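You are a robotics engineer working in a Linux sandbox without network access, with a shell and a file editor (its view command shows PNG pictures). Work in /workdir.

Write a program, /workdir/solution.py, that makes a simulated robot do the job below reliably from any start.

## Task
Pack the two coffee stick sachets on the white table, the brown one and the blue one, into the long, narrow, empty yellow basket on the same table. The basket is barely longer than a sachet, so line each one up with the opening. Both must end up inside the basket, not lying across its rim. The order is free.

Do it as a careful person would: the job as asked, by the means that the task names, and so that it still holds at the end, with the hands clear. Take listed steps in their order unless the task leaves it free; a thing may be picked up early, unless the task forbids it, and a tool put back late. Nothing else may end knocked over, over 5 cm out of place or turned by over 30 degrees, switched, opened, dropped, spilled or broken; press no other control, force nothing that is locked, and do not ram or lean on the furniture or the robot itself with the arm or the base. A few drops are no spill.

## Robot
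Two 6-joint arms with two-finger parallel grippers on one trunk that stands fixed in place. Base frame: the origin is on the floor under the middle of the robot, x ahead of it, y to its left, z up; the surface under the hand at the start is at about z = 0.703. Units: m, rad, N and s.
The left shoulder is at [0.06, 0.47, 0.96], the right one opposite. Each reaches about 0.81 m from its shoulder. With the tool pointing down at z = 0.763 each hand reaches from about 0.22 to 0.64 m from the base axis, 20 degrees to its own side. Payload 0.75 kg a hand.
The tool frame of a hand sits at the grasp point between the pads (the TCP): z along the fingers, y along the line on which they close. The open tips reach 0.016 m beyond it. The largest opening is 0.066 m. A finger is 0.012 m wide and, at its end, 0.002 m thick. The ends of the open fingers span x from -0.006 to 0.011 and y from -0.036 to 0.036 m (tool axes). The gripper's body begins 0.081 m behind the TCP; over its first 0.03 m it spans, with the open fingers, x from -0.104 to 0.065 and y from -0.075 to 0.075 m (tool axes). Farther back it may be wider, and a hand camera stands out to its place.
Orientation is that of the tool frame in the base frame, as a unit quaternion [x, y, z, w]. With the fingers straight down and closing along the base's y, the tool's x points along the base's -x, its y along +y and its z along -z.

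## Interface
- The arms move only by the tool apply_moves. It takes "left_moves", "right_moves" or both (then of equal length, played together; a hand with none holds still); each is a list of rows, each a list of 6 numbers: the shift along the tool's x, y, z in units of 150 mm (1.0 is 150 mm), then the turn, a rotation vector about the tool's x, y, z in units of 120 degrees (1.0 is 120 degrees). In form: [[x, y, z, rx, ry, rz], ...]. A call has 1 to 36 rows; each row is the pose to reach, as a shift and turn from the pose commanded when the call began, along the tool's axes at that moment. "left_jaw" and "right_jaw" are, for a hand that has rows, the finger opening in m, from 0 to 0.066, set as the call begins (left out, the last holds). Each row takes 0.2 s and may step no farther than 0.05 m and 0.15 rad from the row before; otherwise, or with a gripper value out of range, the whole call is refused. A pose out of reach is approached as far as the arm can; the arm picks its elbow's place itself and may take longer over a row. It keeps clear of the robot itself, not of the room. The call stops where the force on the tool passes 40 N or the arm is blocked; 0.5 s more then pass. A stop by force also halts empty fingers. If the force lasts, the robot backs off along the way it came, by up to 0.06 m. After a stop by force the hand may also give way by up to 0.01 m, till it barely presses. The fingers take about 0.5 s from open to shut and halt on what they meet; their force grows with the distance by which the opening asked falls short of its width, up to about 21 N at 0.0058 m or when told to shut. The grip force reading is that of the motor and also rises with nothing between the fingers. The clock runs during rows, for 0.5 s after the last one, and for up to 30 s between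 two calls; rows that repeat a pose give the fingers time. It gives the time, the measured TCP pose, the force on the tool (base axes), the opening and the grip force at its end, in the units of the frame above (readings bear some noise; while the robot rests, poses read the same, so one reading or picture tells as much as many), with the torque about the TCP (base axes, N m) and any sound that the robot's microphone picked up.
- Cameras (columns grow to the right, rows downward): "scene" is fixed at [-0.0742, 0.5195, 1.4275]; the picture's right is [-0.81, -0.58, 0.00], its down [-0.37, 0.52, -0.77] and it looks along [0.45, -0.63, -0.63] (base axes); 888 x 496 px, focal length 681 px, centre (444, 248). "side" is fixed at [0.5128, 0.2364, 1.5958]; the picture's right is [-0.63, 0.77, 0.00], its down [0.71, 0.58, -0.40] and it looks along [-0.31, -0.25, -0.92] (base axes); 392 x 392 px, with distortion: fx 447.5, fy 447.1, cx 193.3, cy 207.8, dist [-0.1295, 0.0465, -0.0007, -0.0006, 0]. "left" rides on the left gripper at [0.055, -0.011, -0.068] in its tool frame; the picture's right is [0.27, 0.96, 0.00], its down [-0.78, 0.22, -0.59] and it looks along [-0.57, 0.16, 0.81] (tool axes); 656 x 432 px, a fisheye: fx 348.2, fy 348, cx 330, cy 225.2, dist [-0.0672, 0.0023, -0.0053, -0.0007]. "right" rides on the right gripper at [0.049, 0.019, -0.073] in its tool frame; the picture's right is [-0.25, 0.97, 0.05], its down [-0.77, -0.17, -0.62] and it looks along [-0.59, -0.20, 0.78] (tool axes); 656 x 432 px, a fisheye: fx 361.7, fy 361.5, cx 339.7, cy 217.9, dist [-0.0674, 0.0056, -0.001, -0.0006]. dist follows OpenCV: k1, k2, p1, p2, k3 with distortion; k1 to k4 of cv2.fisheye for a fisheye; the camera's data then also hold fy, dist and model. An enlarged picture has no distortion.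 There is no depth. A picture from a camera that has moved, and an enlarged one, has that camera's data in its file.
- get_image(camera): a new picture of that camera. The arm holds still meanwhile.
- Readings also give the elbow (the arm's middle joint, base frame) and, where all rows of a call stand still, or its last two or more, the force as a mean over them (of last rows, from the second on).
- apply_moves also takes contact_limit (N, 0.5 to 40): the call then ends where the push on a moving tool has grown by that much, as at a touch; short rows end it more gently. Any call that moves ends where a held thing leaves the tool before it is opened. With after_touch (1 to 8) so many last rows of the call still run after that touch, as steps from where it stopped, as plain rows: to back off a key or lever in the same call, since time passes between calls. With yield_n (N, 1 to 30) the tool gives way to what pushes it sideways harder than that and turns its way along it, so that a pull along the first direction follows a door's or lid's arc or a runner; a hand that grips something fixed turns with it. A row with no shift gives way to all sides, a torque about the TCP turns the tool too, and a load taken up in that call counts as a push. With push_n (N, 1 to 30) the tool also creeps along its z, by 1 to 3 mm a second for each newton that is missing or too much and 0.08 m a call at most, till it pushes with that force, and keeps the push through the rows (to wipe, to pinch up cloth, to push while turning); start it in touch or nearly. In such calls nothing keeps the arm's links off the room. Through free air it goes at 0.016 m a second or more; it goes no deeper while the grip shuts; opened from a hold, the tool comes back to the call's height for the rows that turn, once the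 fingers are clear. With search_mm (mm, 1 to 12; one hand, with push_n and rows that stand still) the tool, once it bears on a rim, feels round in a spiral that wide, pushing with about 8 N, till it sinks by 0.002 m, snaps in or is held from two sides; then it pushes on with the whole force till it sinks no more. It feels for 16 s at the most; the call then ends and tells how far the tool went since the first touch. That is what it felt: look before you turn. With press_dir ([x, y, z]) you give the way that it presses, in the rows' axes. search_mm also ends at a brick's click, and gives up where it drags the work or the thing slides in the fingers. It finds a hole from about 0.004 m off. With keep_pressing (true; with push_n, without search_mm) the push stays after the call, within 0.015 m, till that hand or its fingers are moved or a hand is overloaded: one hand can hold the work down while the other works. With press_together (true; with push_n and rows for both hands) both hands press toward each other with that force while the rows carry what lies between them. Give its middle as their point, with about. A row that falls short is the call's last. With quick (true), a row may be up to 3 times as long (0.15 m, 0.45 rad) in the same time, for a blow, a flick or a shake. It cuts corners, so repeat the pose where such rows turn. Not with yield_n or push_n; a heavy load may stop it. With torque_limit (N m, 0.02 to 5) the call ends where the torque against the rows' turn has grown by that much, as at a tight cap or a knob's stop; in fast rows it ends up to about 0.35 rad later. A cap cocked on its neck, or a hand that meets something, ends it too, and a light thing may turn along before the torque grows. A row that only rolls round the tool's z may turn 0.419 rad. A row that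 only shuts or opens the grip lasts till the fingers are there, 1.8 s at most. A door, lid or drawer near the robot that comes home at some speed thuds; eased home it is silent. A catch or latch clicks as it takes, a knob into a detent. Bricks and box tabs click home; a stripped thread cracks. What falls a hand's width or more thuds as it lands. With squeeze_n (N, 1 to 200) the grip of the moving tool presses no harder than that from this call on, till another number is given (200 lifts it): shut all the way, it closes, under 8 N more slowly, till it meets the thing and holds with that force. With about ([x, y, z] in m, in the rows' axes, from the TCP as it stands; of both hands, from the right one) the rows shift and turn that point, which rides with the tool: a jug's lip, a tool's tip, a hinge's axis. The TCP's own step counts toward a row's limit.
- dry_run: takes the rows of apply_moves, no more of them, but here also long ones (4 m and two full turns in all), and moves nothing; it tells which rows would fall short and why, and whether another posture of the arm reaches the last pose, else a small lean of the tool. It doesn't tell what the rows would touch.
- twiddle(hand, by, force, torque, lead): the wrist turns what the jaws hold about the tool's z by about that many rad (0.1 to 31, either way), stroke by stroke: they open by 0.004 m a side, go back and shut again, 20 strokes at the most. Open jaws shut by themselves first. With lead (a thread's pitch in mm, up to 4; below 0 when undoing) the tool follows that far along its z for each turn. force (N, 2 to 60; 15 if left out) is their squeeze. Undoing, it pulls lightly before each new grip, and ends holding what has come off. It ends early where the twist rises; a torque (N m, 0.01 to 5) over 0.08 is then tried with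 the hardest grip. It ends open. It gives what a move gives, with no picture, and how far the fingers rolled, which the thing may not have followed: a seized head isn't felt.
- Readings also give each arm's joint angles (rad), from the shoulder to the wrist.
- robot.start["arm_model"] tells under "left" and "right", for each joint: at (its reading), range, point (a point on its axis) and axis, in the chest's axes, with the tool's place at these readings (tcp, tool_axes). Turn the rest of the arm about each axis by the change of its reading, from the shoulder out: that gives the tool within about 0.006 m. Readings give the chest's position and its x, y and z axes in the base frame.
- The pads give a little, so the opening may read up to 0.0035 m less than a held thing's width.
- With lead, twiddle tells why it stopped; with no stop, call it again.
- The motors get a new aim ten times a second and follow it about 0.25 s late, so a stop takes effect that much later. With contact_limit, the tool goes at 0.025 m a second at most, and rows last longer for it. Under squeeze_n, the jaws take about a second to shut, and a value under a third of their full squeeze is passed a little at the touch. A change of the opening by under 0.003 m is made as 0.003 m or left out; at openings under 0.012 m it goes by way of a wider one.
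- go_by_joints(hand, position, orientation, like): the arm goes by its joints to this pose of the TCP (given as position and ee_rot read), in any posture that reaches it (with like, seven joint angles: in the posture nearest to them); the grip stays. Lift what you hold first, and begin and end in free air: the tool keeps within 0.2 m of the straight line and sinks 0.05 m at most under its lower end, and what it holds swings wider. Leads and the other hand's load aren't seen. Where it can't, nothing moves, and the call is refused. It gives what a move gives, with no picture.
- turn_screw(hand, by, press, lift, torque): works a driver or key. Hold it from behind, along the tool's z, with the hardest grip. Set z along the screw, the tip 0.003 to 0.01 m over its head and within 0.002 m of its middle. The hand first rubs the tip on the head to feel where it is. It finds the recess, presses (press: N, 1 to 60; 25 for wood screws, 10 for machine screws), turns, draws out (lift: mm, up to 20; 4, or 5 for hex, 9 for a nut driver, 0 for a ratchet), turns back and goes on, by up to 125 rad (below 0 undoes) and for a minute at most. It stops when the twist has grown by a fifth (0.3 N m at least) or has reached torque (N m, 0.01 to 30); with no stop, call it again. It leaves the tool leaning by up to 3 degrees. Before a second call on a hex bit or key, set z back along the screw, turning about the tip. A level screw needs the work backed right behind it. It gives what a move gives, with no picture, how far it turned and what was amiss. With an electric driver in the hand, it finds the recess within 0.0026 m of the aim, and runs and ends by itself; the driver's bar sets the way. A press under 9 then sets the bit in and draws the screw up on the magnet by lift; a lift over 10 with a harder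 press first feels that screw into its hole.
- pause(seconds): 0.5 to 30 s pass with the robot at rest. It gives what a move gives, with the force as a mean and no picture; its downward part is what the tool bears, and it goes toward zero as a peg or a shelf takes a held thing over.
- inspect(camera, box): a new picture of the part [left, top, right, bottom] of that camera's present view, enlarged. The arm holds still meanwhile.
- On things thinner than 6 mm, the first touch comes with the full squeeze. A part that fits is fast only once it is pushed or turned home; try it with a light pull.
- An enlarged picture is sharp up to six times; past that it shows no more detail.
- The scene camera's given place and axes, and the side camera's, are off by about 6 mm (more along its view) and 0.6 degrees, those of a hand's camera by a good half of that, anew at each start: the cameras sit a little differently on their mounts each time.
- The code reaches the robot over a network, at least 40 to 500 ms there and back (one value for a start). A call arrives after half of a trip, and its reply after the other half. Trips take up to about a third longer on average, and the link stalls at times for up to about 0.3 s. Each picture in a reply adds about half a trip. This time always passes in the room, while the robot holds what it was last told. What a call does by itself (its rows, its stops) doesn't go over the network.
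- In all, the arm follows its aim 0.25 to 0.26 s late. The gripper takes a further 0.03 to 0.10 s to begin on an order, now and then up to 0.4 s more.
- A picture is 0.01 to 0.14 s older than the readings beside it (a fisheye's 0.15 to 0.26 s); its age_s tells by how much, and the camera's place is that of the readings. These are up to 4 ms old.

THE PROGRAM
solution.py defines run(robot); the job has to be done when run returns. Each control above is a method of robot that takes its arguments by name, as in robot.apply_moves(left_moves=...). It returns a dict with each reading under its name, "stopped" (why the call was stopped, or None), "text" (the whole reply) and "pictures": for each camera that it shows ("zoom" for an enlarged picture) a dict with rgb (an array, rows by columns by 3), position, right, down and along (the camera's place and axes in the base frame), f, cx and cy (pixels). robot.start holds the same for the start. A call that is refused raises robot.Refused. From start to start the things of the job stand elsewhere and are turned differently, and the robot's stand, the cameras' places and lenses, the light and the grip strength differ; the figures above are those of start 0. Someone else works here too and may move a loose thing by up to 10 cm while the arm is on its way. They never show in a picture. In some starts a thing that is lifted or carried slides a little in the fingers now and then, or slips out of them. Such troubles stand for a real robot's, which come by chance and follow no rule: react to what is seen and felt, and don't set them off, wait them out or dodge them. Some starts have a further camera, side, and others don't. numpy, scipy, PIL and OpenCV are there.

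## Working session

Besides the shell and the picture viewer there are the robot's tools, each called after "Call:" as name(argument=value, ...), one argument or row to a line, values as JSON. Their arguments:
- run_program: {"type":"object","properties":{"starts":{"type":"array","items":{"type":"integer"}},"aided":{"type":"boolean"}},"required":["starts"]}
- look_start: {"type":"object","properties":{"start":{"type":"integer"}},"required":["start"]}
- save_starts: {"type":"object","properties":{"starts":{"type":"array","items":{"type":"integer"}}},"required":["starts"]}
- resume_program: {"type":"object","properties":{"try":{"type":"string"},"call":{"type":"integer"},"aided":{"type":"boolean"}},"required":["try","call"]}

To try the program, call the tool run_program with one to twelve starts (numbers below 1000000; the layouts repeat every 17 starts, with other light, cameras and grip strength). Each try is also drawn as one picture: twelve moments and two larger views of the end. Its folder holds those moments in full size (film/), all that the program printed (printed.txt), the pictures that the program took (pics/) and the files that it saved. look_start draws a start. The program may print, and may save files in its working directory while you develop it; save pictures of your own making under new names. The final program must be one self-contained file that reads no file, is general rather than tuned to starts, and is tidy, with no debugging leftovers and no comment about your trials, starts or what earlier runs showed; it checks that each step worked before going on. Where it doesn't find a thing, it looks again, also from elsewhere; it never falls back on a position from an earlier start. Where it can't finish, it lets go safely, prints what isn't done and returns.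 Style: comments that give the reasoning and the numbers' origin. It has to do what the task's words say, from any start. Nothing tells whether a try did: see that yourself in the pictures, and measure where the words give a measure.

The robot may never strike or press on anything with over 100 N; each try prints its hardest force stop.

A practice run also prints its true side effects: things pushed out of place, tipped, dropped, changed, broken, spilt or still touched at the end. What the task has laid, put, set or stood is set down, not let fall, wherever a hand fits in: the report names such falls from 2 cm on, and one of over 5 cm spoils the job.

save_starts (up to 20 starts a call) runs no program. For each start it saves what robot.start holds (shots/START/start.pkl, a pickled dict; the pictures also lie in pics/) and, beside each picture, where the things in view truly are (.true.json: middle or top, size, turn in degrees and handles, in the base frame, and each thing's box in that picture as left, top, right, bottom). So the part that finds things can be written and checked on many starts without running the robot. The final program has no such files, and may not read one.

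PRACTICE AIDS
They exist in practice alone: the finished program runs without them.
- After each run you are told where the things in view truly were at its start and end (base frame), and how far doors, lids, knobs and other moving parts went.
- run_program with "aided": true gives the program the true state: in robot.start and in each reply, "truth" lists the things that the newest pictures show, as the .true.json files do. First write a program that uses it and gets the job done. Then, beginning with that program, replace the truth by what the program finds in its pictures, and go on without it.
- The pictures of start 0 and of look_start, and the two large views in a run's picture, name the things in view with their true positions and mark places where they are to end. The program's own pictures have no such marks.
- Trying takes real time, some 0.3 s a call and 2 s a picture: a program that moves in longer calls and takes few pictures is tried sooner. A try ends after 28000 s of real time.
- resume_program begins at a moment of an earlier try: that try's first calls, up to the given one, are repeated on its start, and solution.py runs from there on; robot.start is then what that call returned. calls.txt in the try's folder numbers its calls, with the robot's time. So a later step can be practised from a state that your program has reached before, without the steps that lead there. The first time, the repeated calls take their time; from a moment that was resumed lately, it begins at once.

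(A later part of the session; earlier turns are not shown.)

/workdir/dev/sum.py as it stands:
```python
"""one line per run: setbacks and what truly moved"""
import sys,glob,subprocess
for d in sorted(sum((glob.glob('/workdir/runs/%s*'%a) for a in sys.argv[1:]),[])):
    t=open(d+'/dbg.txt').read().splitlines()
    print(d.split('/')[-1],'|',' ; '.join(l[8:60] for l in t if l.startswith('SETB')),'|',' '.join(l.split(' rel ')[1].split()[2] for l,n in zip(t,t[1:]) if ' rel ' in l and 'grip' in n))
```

Call:
run_program(
  starts=[400,401,402,403,404,405,406,407,408],
  aided=false,
)

```text
start 400: the program ran to its end; ended at 196 s after 131 calls; force stops 0; side effects: none; picture: runs/028_start400/film.png
truly, at the start (base frame, m): coffee stick middle [0.376, 0.261, 0.725], turned 82.0 degrees; yellow basket middle [0.421, 0.071, 0.739], turned 9.0 degrees; coffee stick middle [0.362, 0.249, 0.733], turned -48.0 degrees; green noodle cooker cook key middle [0.439, -0.052, 0.97], slid to -0.0 (shut 0.0, open 0.003); green noodle cooker water key middle [0.446, -0.106, 0.97], slid to -0.0 (shut 0.0, open 0.003); green noodle cooker stop key middle [0.452, -0.161, 0.97], slid to -0.0 (shut 0.0, open 0.003); green noodle cooker middle [0.466, -0.104, 0.838], turned -83.0 degrees; blue plate middle [0.375, 0.253, 0.72], turned 172.0 degrees; green noodle cooker tank middle [0.611, -0.087, 0.857], turned -83.0 degrees; blackout curtain middle [0.321, 0.736, 1.236], its own corners [[0.758, 0.784, 0.059], [-0.083, 0.689, 0.054], [-0.121, 0.685, 2.419], [0.721, 0.783, 2.426]], 1% lying open; bowl lid carton middle [0.661, 0.233, 1.101], turned -173.0 degrees; napkin box middle [0.671, 0.234, 0.857], turned -173.0 degrees; bulk barley tea box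 middle [0.346, 0.476, 0.569], turned -83.0 degrees
truly, at the end (base frame, m): coffee stick middle [0.416, 0.087, 0.718], turned 99.0 degrees; yellow basket middle [0.418, 0.075, 0.739], turned 9.0 degrees; coffee stick middle [0.422, 0.058, 0.718], turned -78.0 degrees; blue plate middle [0.375, 0.253, 0.72], turned 172.0 degrees; green noodle cooker cook key middle [0.439, -0.052, 0.97], slid to -0.0 (shut 0.0, open 0.003); green noodle cooker stop key middle [0.452, -0.161, 0.97], slid to -0.0 (shut 0.0, open 0.003); green noodle cooker water key middle [0.446, -0.106, 0.97], slid to -0.0 (shut 0.0, open 0.003); kettle switch middle [0.505, -0.386, 0.984], turned to 0.0 degrees (shut 0.0, open 14.0); bowl lid carton middle [0.661, 0.233, 1.101], turned -173.0 degrees; napkin box middle [0.671, 0.234, 0.857], turned -173.0 degrees; green noodle cooker middle [0.466, -0.104, 0.838], turned -83.0 degrees; black tea box middle [0.493, -0.486, 0.96], turned -176.0 degrees; electric kettle middle [0.578, -0.357, 1.037], turned -158.0 degrees; kettle lid middle [0.599, -0.349, 1.115], turned to -0.0 degrees (shut 0.0, open 82.0); kettle base middle [0.602, -0.347, 0.957], turned -158.0 degrees; green noodle cooker tank middle [0.611, -0.087, 0.857], turned -83.0 degrees
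truly, parts that move: green noodle cooker cook key slides from 0 (shut) to 3 (open) mm: -0 at the start, -0 to -0 on the way, -0 at the end; green noodle cooker water key slides from 0 (shut) to 3 (open) mm: -0 at the start, -0 to -0 on the way, -0 at the end; green noodle cooker stop key slides from 0 (shut) to 3 (open) mm: -0 at the start, -0 to -0 on the way, -0 at the end; kettle switch turns from 0 (shut) to 14 (open) degrees: 0 at the start, 0 to 0 on the way, 0 at the end; kettle lid turns from 0 (shut) to 82 (open) degrees: -0 at the start, -0 to -0 on the way, -0 at the end
Both sachets lie in the basket.

start 401: the program ran to its end; ended at 162 s after 110 calls; force stops 0; side effects: none; picture: runs/028_start401/film.png
truly, at the start (base frame, m): coffee stick middle [0.386, 0.129, 0.727], turned -88.0 degrees; yellow basket middle [0.424, -0.044, 0.738], turned 173.0 degrees; coffee stick middle [0.387, 0.075, 0.727], turned -88.0 degrees; green noodle cooker cook key middle [0.386, -0.185, 0.967], slid to -0.0 (shut 0.0, open 0.003); green noodle cooker water key middle [0.383, -0.24, 0.967], slid to -0.0 (shut 0.0, open 0.003); green noodle cooker stop key middle [0.38, -0.295, 0.967], slid to -0.0 (shut 0.0, open 0.003); green noodle cooker middle [0.403, -0.242, 0.835], turned -93.0 degrees; green noodle cooker tank middle [0.549, -0.25, 0.854], turned -93.0 degrees; blue plate middle [0.386, 0.102, 0.716], turned -178.0 degrees; bowl lid carton middle [0.653, 0.058, 1.081], turned 177.0 degrees; bag with spare napkins middle [0.613, 0.054, 1.276]; paper cup carton middle [0.696, -0.265, 0.947], turned -93.0 degrees; napkin box middle [0.662, 0.057, 0.849], turned 177.0 degrees; kettle switch middle [0.394, -0.526, 0.981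], turned to 0.0 degrees (shut 0.0, open 14.0); electric kettle middle [0.471, -0.51, 1.034], turned -168.0 degrees; kettle base middle [0.496, -0.505, 0.954], turned -168.0 degrees
truly, at the end (base frame, m): coffee stick middle [0.422, -0.052, 0.715], turned -97.0 degrees; yellow basket middle [0.425, -0.044, 0.738], turned 173.0 degrees; coffee stick middle [0.425, -0.057, 0.723], turned -97.0 degrees; green noodle cooker water key middle [0.383, -0.24, 0.967], slid to -0.0 (shut 0.0, open 0.003); green noodle cooker stop key middle [0.38, -0.295, 0.967], slid to -0.0 (shut 0.0, open 0.003); green noodle cooker cook key middle [0.386, -0.185, 0.967], slid to -0.0 (shut 0.0, open 0.003); blue plate middle [0.386, 0.102, 0.716], turned -178.0 degrees; green noodle cooker middle [0.403, -0.242, 0.835], turned -93.0 degrees; bowl lid carton middle [0.653, 0.058, 1.081], turned 177.0 degrees; electric kettle middle [0.471, -0.51, 1.034], turned -168.0 degrees; kettle lid middle [0.493, -0.506, 1.112], turned to -0.0 degrees (shut 0.0, open 82.0); napkin box middle [0.662, 0.057, 0.849], turned 177.0 degrees; kettle base middle [0.496, -0.505, 0.954], turned -168.0 degrees; green noodle cooker tank middle [0.549, -0.25, 0.854], turned -93.0 degrees; black tea box middle [0.363, -0.624, 0.956], turned -168.0 degrees; bag with spare napkins middle [0.613, 0.054, 1.276]
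truly, parts that move: green noodle cooker cook key slides from 0 (shut) to 3 (open) mm: -0 at the start, -0 to -0 on the way, -0 at the end; green noodle cooker water key slides from 0 (shut) to 3 (open) mm: -0 at the start, -0 to -0 on the way, -0 at the end; green noodle cooker stop key slides from 0 (shut) to 3 (open) mm: -0 at the start, -0 to -0 on the way, -0 at the end; kettle switch turns from 0 (shut) to 14 (open) degrees: 0 at the start, 0 to 0 on the way, 0 at the end; kettle lid turns from 0 (shut) to 82 (open) degrees: -0 at the start, -0 to -0 on the way, -0 at the end
Both sachets lie in the basket.

start 402: the program ran to its end; ended at 144 s after 115 calls; force stops 0; side effects: none; picture: runs/028_start402/film.png
truly, at the start (base frame, m): coffee stick middle [0.41, 0.177, 0.717], turned 100.0 degrees; yellow basket middle [0.388, -0.008, 0.723], turned 160.0 degrees; coffee stick middle [0.41, 0.178, 0.71], turned -83.0 degrees; green noodle cooker cook key middle [0.405, -0.133, 0.954], slid to -0.0 (shut 0.0, open 0.003); green noodle cooker water key middle [0.4, -0.188, 0.954], slid to -0.0 (shut 0.0, open 0.003); green noodle cooker stop key middle [0.395, -0.243, 0.954], slid to -0.0 (shut 0.0, open 0.003); green noodle cooker middle [0.42, -0.19, 0.822], turned -95.0 degrees; blue plate middle [0.411, 0.17, 0.704], turned -173.0 degrees; green noodle cooker tank middle [0.566, -0.203, 0.842], turned -95.0 degrees; bowl lid carton middle [0.679, 0.101, 1.088], turned 175.0 degrees; napkin box middle [0.689, 0.1, 0.84], turned 175.0 degrees; paper cup carton middle [0.712, -0.223, 0.944], turned -95.0 degrees; bag with spare napkins middle [0.639, 0.098, 1.294]; kettle switch middle [0.402, -0.474, 0.968], turned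 to 0.0 degrees (shut 0.0, open 14.0); electric kettle middle [0.479, -0.46, 1.021], turned -170.0 degrees; kettle base middle [0.504, -0.456, 0.942], turned -170.0 degrees
truly, at the end (base frame, m): coffee stick middle [0.386, -0.014, 0.702], turned 71.0 degrees; yellow basket middle [0.388, -0.008, 0.723], turned 160.0 degrees; coffee stick middle [0.386, -0.019, 0.71], turned -110.0 degrees; green noodle cooker stop key middle [0.395, -0.243, 0.954], slid to -0.0 (shut 0.0, open 0.003); green noodle cooker water key middle [0.4, -0.188, 0.954], slid to -0.0 (shut 0.0, open 0.003); green noodle cooker cook key middle [0.405, -0.133, 0.954], slid to -0.0 (shut 0.0, open 0.003); blue plate middle [0.41, 0.171, 0.704], turned -173.0 degrees; kettle switch middle [0.402, -0.474, 0.968], turned to 0.0 degrees (shut 0.0, open 14.0); kettle lid middle [0.501, -0.457, 1.1], turned to -0.0 degrees (shut 0.0, open 82.0); electric kettle middle [0.479, -0.46, 1.021], turned -170.0 degrees; green noodle cooker middle [0.42, -0.19, 0.822], turned -95.0 degrees; black tea box middle [0.382, -0.568, 0.944], turned 158.0 degrees; bowl lid carton middle [0.679, 0.101, 1.088], turned 175.0 degrees; kettle base middle [0.504, -0.456, 0.942], turned -170.0 degrees; napkin box middle [0.689, 0.1, 0.84], turned 175.0 degrees; green noodle cooker tank middle [0.566, -0.203, 0.842], turned -95.0 degrees
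truly, parts that move: green noodle cooker cook key slides from 0 (shut) to 3 (open) mm: -0 at the start, -0 to -0 on the way, -0 at the end; green noodle cooker water key slides from 0 (shut) to 3 (open) mm: -0 at the start, -0 to -0 on the way, -0 at the end; green noodle cooker stop key slides from 0 (shut) to 3 (open) mm: -0 at the start, -0 to -0 on the way, -0 at the end; kettle switch turns from 0 (shut) to 14 (open) degrees: 0 at the start, 0 to 0 on the way, 0 at the end; kettle lid turns from 0 (shut) to 82 (open) degrees: -0 at the start, -0 to -0 on the way, -0 at the end
Both sachets lie in the basket.

start 403: the program ran to its end; ended at 137 s after 112 calls; force stops 0; side effects: none; picture: runs/028_start403/film.png
truly, at the start (base frame, m): coffee stick middle [0.395, 0.166, 0.727], turned -101.0 degrees; yellow basket middle [0.361, 0.029, 0.735], turned -177.0 degrees; coffee stick middle [0.398, 0.182, 0.723], turned -101.0 degrees; green noodle cooker cook key middle [0.404, -0.108, 0.967], slid to -0.0 (shut 0.0, open 0.003); green noodle cooker water key middle [0.403, -0.163, 0.967], slid to -0.0 (shut 0.0, open 0.003); green noodle cooker stop key middle [0.401, -0.218, 0.967], slid to -0.0 (shut 0.0, open 0.003); green noodle cooker middle [0.422, -0.163, 0.835], turned -92.0 degrees; blackout curtain middle [0.404, 0.689, 1.233], its own corners [[0.843, 0.671, 0.056], [-0.002, 0.703, 0.051], [-0.04, 0.704, 2.417], [0.807, 0.676, 2.423]], 1% lying open; blue plate middle [0.397, 0.175, 0.716], turned 169.0 degrees; green noodle cooker tank middle [0.568, -0.168, 0.854], turned -92.0 degrees; bowl lid carton middle [0.665, 0.141, 1.103], turned 178.0 degrees; napkin box middle [0.676, 0.141, 0.854], turned 178.0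 degrees; kettle switch middle [0.42, -0.448, 0.981], turned to 0.0 degrees (shut 0.0, open 14.0); bulk barley tea box middle [0.39, 0.428, 0.566], turned -92.0 degrees
truly, at the end (base frame, m): coffee stick middle [0.364, 0.019, 0.714], turned -79.0 degrees; yellow basket middle [0.362, 0.029, 0.735], turned -177.0 degrees; coffee stick middle [0.361, 0.047, 0.714], turned -87.0 degrees; green noodle cooker stop key middle [0.401, -0.218, 0.967], slid to -0.0 (shut 0.0, open 0.003); green noodle cooker water key middle [0.403, -0.163, 0.967], slid to -0.0 (shut 0.0, open 0.003); green noodle cooker cook key middle [0.404, -0.108, 0.967], slid to -0.0 (shut 0.0, open 0.003); blue plate middle [0.396, 0.175, 0.716], turned 169.0 degrees; kettle switch middle [0.42, -0.448, 0.981], turned to 0.0 degrees (shut 0.0, open 14.0); black tea box middle [0.382, -0.53, 0.957], turned 178.0 degrees; electric kettle middle [0.496, -0.43, 1.034], turned -167.0 degrees; kettle lid middle [0.518, -0.426, 1.112], turned to -0.0 degrees (shut 0.0, open 82.0); bowl lid carton middle [0.665, 0.141, 1.103], turned 178.0 degrees; green noodle cooker middle [0.422, -0.163, 0.835], turned -92.0 degrees; napkin box middle [0.676, 0.141, 0.854], turned 178.0 degrees; kettle base middle [0.521, -0.424, 0.954], turned -167.0 degrees; green noodle cooker tank middle [0.568, -0.168, 0.854], turned -92.0 degrees
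truly, parts that move: green noodle cooker cook key slides from 0 (shut) to 3 (open) mm: -0 at the start, -0 to -0 on the way, -0 at the end; green noodle cooker water key slides from 0 (shut) to 3 (open) mm: -0 at the start, -0 to -0 on the way, -0 at the end; green noodle cooker stop key slides from 0 (shut) to 3 (open) mm: -0 at the start, -0 to -0 on the way, -0 at the end; kettle switch turns from 0 (shut) to 14 (open) degrees: 0 at the start, 0 to 0 on the way, 0 at the end; kettle lid turns from 0 (shut) to 82 (open) degrees: -0 at the start, -0 to -0 on the way, -0 at the end
Both sachets lie in the basket.

start 404: the program ran to its end; ended at 169 s after 115 calls; force stops 0; side effects: none; picture: runs/028_start404/film.png
truly, at the start (base frame, m): coffee stick middle [0.362, 0.243, 0.713], turned -110.0 degrees; yellow basket middle [0.405, 0.071, 0.719], turned 1.0 degrees; coffee stick middle [0.362, 0.244, 0.706], turned -96.0 degrees; green noodle cooker cook key middle [0.433, -0.074, 0.95], slid to -0.0 (shut 0.0, open 0.003); green noodle cooker water key middle [0.438, -0.128, 0.95], slid to -0.0 (shut 0.0, open 0.003); green noodle cooker stop key middle [0.444, -0.183, 0.95], slid to -0.0 (shut 0.0, open 0.003); green noodle cooker middle [0.458, -0.126, 0.819], turned -84.0 degrees; blue plate middle [0.361, 0.237, 0.7], turned 174.0 degrees; green noodle cooker tank middle [0.603, -0.112, 0.838], turned -84.0 degrees; blackout curtain middle [0.325, 0.716, 1.217], its own corners [[0.763, 0.757, 0.039], [-0.079, 0.675, 0.035], [-0.117, 0.671, 2.4], [0.726, 0.757, 2.407]], 1% lying open; napkin box middle [0.668, 0.209, 0.844], turned -174.0 degrees; bowl lid carton middle [0.658, 0.208, 1.1], turned -174.0 degrees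; bulk barley tea box middle [0.347, 0.455, 0.55], turned -84.0 degrees
truly, at the end (base frame, m): coffee stick middle [0.407, 0.067, 0.698], turned -89.0 degrees; yellow basket middle [0.405, 0.071, 0.719], turned 1.0 degrees; coffee stick middle [0.407, 0.071, 0.705], turned -88.0 degrees; blue plate middle [0.36, 0.236, 0.7], turned 174.0 degrees; green noodle cooker stop key middle [0.444, -0.183, 0.95], slid to -0.0 (shut 0.0, open 0.003); green noodle cooker water key middle [0.438, -0.128, 0.95], slid to -0.0 (shut 0.0, open 0.003); green noodle cooker cook key middle [0.433, -0.074, 0.95], slid to -0.0 (shut 0.0, open 0.003); bowl lid carton middle [0.658, 0.208, 1.1], turned -174.0 degrees; kettle switch middle [0.494, -0.409, 0.964], turned to 0.0 degrees (shut 0.0, open 14.0); napkin box middle [0.668, 0.209, 0.844], turned -174.0 degrees; black tea box middle [0.468, -0.495, 0.94], turned -174.0 degrees; kettle lid middle [0.588, -0.373, 1.096], turned to -0.0 degrees (shut 0.0, open 82.0); electric kettle middle [0.567, -0.381, 1.017], turned -159.0 degrees; green noodle cooker middle [0.458, -0.126, 0.819], turned -84.0 degrees; bag with spare napkins middle [0.61, 0.196, 1.306]; kettle base middle [0.591, -0.372, 0.938], turned -159.0 degrees
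truly, parts that move: green noodle cooker cook key slides from 0 (shut) to 3 (open) mm: -0 at the start, -0 to -0 on the way, -0 at the end; green noodle cooker water key slides from 0 (shut) to 3 (open) mm: -0 at the start, -0 to -0 on the way, -0 at the end; green noodle cooker stop key slides from 0 (shut) to 3 (open) mm: -0 at the start, -0 to -0 on the way, -0 at the end; kettle switch turns from 0 (shut) to 14 (open) degrees: 0 at the start, 0 to 0 on the way, 0 at the end; kettle lid turns from 0 (shut) to 82 (open) degrees: -0 at the start, -0 to -0 on the way, -0 at the end
Both sachets lie in the basket.

start 405: the program ran to its end; ended at 179 s after 131 calls; force stops 0; side effects: none; picture: runs/028_start405/film.png
truly, at the start (base frame, m): coffee stick middle [0.348, 0.2, 0.715], turned -92.0 degrees; yellow basket middle [0.368, 0.028, 0.724], turned -174.0 degrees; coffee stick middle [0.349, 0.215, 0.709], turned -43.0 degrees; green noodle cooker cook key middle [0.373, -0.1, 0.955], slid to -0.0 (shut 0.0, open 0.003); green noodle cooker water key middle [0.374, -0.155, 0.955], slid to -0.0 (shut 0.0, open 0.003); green noodle cooker stop key middle [0.374, -0.21, 0.955], slid to -0.0 (shut 0.0, open 0.003); green noodle cooker middle [0.394, -0.155, 0.823], turned -90.0 degrees; blackout curtain middle [0.343, 0.696, 1.221], its own corners [[0.783, 0.695, 0.044], [-0.063, 0.695, 0.039], [-0.101, 0.695, 2.405], [0.746, 0.698, 2.411]], 1% lying open; green noodle cooker tank middle [0.54, -0.154, 0.842], turned -90.0 degrees; bowl lid carton middle [0.625, 0.158, 1.095], turned -180.0 degrees; blue plate middle [0.348, 0.207, 0.705], turned -170.0 degrees; bag with spare napkins middle [0.585, 0.152, 1.292]; napkin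 box middle [0.635, 0.158, 0.848], turned -180.0 degrees; paper cup carton middle [0.687, -0.161, 0.947], turned -90.0 degrees; kettle switch middle [0.401, -0.439, 0.969], turned to 0.0 degrees (shut 0.0, open 14.0); electric kettle middle [0.477, -0.419, 1.022], turned -165.0 degrees
truly, at the end (base frame, m): coffee stick middle [0.37, 0.011, 0.703], turned -90.0 degrees; yellow basket middle [0.369, 0.027, 0.724], turned -175.0 degrees; coffee stick middle [0.37, 0.034, 0.709], turned -85.0 degrees; green noodle cooker stop key middle [0.374, -0.21, 0.955], slid to -0.0 (shut 0.0, open 0.003); green noodle cooker water key middle [0.374, -0.155, 0.955], slid to -0.0 (shut 0.0, open 0.003); green noodle cooker cook key middle [0.373, -0.1, 0.955], slid to -0.0 (shut 0.0, open 0.003); blue plate middle [0.348, 0.207, 0.705], turned -170.0 degrees; kettle switch middle [0.401, -0.439, 0.969], turned to 0.0 degrees (shut 0.0, open 14.0); bowl lid carton middle [0.625, 0.158, 1.095], turned -180.0 degrees; kettle lid middle [0.499, -0.413, 1.1], turned to -0.0 degrees (shut 0.0, open 82.0); electric kettle middle [0.477, -0.419, 1.022], turned -165.0 degrees; black tea box middle [0.367, -0.522, 0.946], turned 0.0 degrees; napkin box middle [0.635, 0.158, 0.848], turned -180.0 degrees; green noodle cooker middle [0.394, -0.155, 0.823], turned -90.0 degrees; kettle base middle [0.502, -0.412, 0.942], turned -165.0 degrees; bag with spare napkins middle [0.585, 0.152, 1.292]
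truly, parts that move: green noodle cooker cook key slides from 0 (shut) to 3 (open) mm: -0 at the start, -0 to -0 on the way, -0 at the end; green noodle cooker water key slides from 0 (shut) to 3 (open) mm: -0 at the start, -0 to -0 on the way, -0 at the end; green noodle cooker stop key slides from 0 (shut) to 3 (open) mm: -0 at the start, -0 to -0 on the way, -0 at the end; kettle switch turns from 0 (shut) to 14 (open) degrees: 0 at the start, 0 to 0 on the way, 0 at the end; kettle lid turns from 0 (shut) to 82 (open) degrees: -0 at the start, -0 to -0 on the way, -0 at the end
Both sachets lie in the basket.

start 406: the program ran to its end; ended at 148 s after 118 calls; force stops 0; side effects: none; picture: runs/028_start406/film.png
truly, at the start (base frame, m): coffee stick middle [0.438, 0.096, 0.717], turned -101.0 degrees; yellow basket middle [0.505, -0.058, 0.73], turned -166.0 degrees; coffee stick middle [0.442, 0.117, 0.712], turned -101.0 degrees; green noodle cooker cook key middle [0.457, -0.177, 0.962], slid to -0.0 (shut 0.0, open 0.003); green noodle cooker water key middle [0.457, -0.232, 0.962], slid to -0.0 (shut 0.0, open 0.003); green noodle cooker stop key middle [0.457, -0.287, 0.962], slid to -0.0 (shut 0.0, open 0.003); green noodle cooker middle [0.477, -0.232, 0.831], turned -90.0 degrees; blue plate middle [0.441, 0.115, 0.713], turned 169.0 degrees; green noodle cooker tank middle [0.623, -0.232, 0.85], turned -90.0 degrees; bowl lid carton middle [0.711, 0.081, 1.075], turned 180.0 degrees; napkin box middle [0.72, 0.081, 0.839], turned 180.0 degrees; blackout curtain middle [0.43, 0.62, 1.229], its own corners [[0.87, 0.616, 0.052], [0.024, 0.62, 0.047], [-0.014, 0.62, 2.412], [0.833, 0.62, 2.419]], 1% lying open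; bulk barley tea box middle [0.439, 0.377, 0.562], turned -99.0 degrees; bag with spare napkins middle [0.67, 0.074, 1.277]
truly, at the end (base frame, m): coffee stick middle [0.509, -0.07, 0.71], turned -81.0 degrees; yellow basket middle [0.506, -0.055, 0.73], turned -165.0 degrees; coffee stick middle [0.509, -0.072, 0.717], turned -73.0 degrees; green noodle cooker water key middle [0.457, -0.232, 0.962], slid to -0.0 (shut 0.0, open 0.003); green noodle cooker stop key middle [0.457, -0.287, 0.962], slid to -0.0 (shut 0.0, open 0.003); green noodle cooker cook key middle [0.457, -0.177, 0.962], slid to -0.0 (shut 0.0, open 0.003); blue plate middle [0.446, 0.11, 0.713], turned 175.0 degrees; kettle switch middle [0.484, -0.516, 0.976], turned to 0.0 degrees (shut 0.0, open 14.0); green noodle cooker middle [0.477, -0.232, 0.831], turned -90.0 degrees; bowl lid carton middle [0.711, 0.081, 1.075], turned 180.0 degrees; napkin box middle [0.72, 0.081, 0.839], turned 180.0 degrees; electric kettle middle [0.559, -0.496, 1.029], turned -165.0 degrees; kettle lid middle [0.581, -0.491, 1.108], turned to -0.0 degrees (shut 0.0, open 82.0)
truly, parts that move: green noodle cooker cook key slides from 0 (shut) to 3 (open) mm: -0 at the start, -0 to -0 on the way, -0 at the end; green noodle cooker water key slides from 0 (shut) to 3 (open) mm: -0 at the start, -0 to -0 on the way, -0 at the end; green noodle cooker stop key slides from 0 (shut) to 3 (open) mm: -0 at the start, -0 to -0 on the way, -0 at the end; kettle switch turns from 0 (shut) to 14 (open) degrees: 0 at the start, 0 to 0 on the way, 0 at the end; kettle lid turns from 0 (shut) to 82 (open) degrees: -0 at the start, -0 to -0 on the way, -0 at the end
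Both sachets lie in the basket.

start 407: the program ran to its end; ended at 204 s after 145 calls; force stops 0; side effects: none; picture: runs/028_start407/film.png
truly, at the start (base frame, m): coffee stick middle [0.366, 0.181, 0.728], turned 87.0 degrees; yellow basket middle [0.471, 0.022, 0.734], turned 20.0 degrees; coffee stick middle [0.375, 0.167, 0.722], turned -18.0 degrees; green noodle cooker cook key middle [0.428, -0.103, 0.965], slid to -0.0 (shut 0.0, open 0.003); green noodle cooker water key middle [0.434, -0.157, 0.965], slid to -0.0 (shut 0.0, open 0.003); green noodle cooker stop key middle [0.439, -0.212, 0.965], slid to -0.0 (shut 0.0, open 0.003); bowl lid carton middle [0.653, 0.179, 1.089], turned -174.0 degrees; green noodle cooker middle [0.454, -0.155, 0.834], turned -84.0 degrees; bag with spare napkins middle [0.615, 0.169, 1.289]; blue plate middle [0.367, 0.175, 0.715], turned 178.0 degrees; green noodle cooker tank middle [0.599, -0.141, 0.853], turned -84.0 degrees; napkin box middle [0.663, 0.18, 0.849], turned -174.0 degrees
truly, at the end (base frame, m): coffee stick middle [0.476, 0.006, 0.713], turned 107.0 degrees; yellow basket middle [0.47, 0.023, 0.734], turned 20.0 degrees; coffee stick middle [0.475, 0.011, 0.721], turned -64.0 degrees; green noodle cooker stop key middle [0.439, -0.212, 0.965], slid to -0.0 (shut 0.0, open 0.003); blue plate middle [0.367, 0.175, 0.715], turned 179.0 degrees; green noodle cooker water key middle [0.434, -0.157, 0.965], slid to -0.0 (shut 0.0, open 0.003); green noodle cooker cook key middle [0.428, -0.103, 0.965], slid to -0.0 (shut 0.0, open 0.003); bowl lid carton middle [0.653, 0.179, 1.089], turned -174.0 degrees; kettle switch middle [0.489, -0.438, 0.979], turned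 to 0.0 degrees (shut 0.0, open 14.0); napkin box middle [0.663, 0.18, 0.849], turned -174.0 degrees; black tea box middle [0.463, -0.524, 0.956], turned -174.0 degrees; green noodle cooker middle [0.454, -0.155, 0.834], turned -84.0 degrees; electric kettle middle [0.562, -0.41, 1.032], turned -159.0 degrees; kettle lid middle [0.583, -0.403, 1.111], turned to -0.0 degrees (shut 0.0, open 82.0); bag with spare napkins middle [0.615, 0.169, 1.289]; kettle base middle [0.586, -0.401, 0.953], turned -159.0 degrees
truly, parts that move: green noodle cooker cook key slides from 0 (shut) to 3 (open) mm: -0 at the start, -0 to -0 on the way, -0 at the end; green noodle cooker water key slides from 0 (shut) to 3 (open) mm: -0 at the start, -0 to -0 on the way, -0 at the end; green noodle cooker stop key slides from 0 (shut) to 3 (open) mm: -0 at the start, -0 to -0 on the way, -0 at the end; kettle switch turns from 0 (shut) to 14 (open) degrees: 0 at the start, 0 to 0 on the way, 0 at the end; kettle lid turns from 0 (shut) to 82 (open) degrees: -0 at the start, -0 to -0 on the way, -0 at the end
Setback: no clear sight of the blue sachet.
Setback: a move was stopped (stopped in row 1 (left hand): the held thing left the tool; the commanded pose is now the measured one).
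Both sachets lie in the basket.

start 408: the program ran to its end; ended at 156 s after 112 calls; force stops 0; side effects: none; picture: runs/028_start408/film.png
truly, at the start (base frame, m): coffee stick middle [0.383, 0.123, 0.721], turned -80.0 degrees; yellow basket middle [0.366, -0.005, 0.731], turned -25.0 degrees; coffee stick middle [0.386, 0.151, 0.717], turned 148.0 degrees; green noodle cooker cook key middle [0.406, -0.132, 0.963], slid to -0.0 (shut 0.0, open 0.003); green noodle cooker water key middle [0.407, -0.187, 0.963], slid to -0.0 (shut 0.0, open 0.003); green noodle cooker stop key middle [0.408, -0.242, 0.963], slid to -0.0 (shut 0.0, open 0.003); green noodle cooker middle [0.427, -0.186, 0.831], turned -89.0 degrees; green noodle cooker tank middle [0.573, -0.184, 0.85], turned -89.0 degrees; blue plate middle [0.388, 0.141, 0.712], turned -161.0 degrees; bowl lid carton middle [0.654, 0.13, 1.075], turned -179.0 degrees; napkin box middle [0.664, 0.13, 0.843], turned -179.0 degrees; bag with spare napkins middle [0.615, 0.123, 1.273]; paper cup carton middle [0.721, -0.189, 0.944], turned -89.0 degrees; kettle switch middle [0.439, -0.471, 0.977], turned to 0.0 degrees (shut 0.0, open 14.0); electric kettle middle [0.515, -0.449, 1.03], turned -164.0 degrees; kettle base middle [0.539, -0.442, 0.95], turned -164.0 degrees
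truly, at the end (base frame, m): coffee stick middle [0.365, -0.009, 0.71], turned -112.0 degrees; yellow basket middle [0.366, -0.005, 0.731], turned -25.0 degrees; coffee stick middle [0.366, -0.009, 0.718], turned 65.0 degrees; green noodle cooker stop key middle [0.408, -0.242, 0.963], slid to -0.0 (shut 0.0, open 0.003); green noodle cooker water key middle [0.407, -0.187, 0.963], slid to -0.0 (shut 0.0, open 0.003); green noodle cooker cook key middle [0.406, -0.132, 0.963], slid to -0.0 (shut 0.0, open 0.003); blue plate middle [0.388, 0.141, 0.712], turned -161.0 degrees; bowl lid carton middle [0.654, 0.13, 1.075], turned -179.0 degrees; kettle switch middle [0.439, -0.471, 0.977], turned to 0.0 degrees (shut 0.0, open 14.0); napkin box middle [0.664, 0.13, 0.843], turned -179.0 degrees; green noodle cooker middle [0.427, -0.186, 0.831], turned -89.0 degrees; electric kettle middle [0.515, -0.449, 1.03], turned -164.0 degrees; kettle lid middle [0.536, -0.443, 1.108], turned to -0.0 degrees (shut 0.0, open 82.0); black tea box middle [0.406, -0.554, 0.953], turned -179.0 degrees; bag with spare napkins middle [0.615, 0.123, 1.273]; kettle base middle [0.539, -0.442, 0.95], turned -164.0 degrees
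truly, parts that move: green noodle cooker cook key slides from 0 (shut) to 3 (open) mm: -0 at the start, -0 to -0 on the way, -0 at the end; green noodle cooker water key slides from 0 (shut) to 3 (open) mm: -0 at the start, -0 to -0 on the way, -0 at the end; green noodle cooker stop key slides from 0 (shut) to 3 (open) mm: -0 at the start, -0 to -0 on the way, -0 at the end; kettle switch turns from 0 (shut) to 14 (open) degrees: 0 at the start, 0 to 0 on the way, 0 at the end; kettle lid turns from 0 (shut) to 82 (open) degrees: -0 at the start, -0 to -0 on the way, -0 at the end
Both sachets lie in the basket.
```

```bash
cd /workdir && python dev/sum.py 028 2>&1 | tail -30; ls runs/028_start407 runs/028_start407/film
```

```text
Traceback (most recent call last):
  File "/workdir/dev/sum.py", line 4, in <module>
    t=open(d+'/dbg.txt').read().splitlines()
      ~~~~^^^^^^^^^^^^^^
FileNotFoundError: [Errno 2] No such file or directory: '/workdir/runs/028_start400/dbg.txt'
runs/028_start407:
calls.txt
film
film.png
pics
printed.txt
solution.py

runs/028_start407/film:
00_0s.png
01_22s.png
02_34s.png
03_51s.png
04_68s.png
05_83s.png
06_105s.png
07_117s.png
08_137s.png
09_165s.png
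10_184s.png
11_204s.png
```

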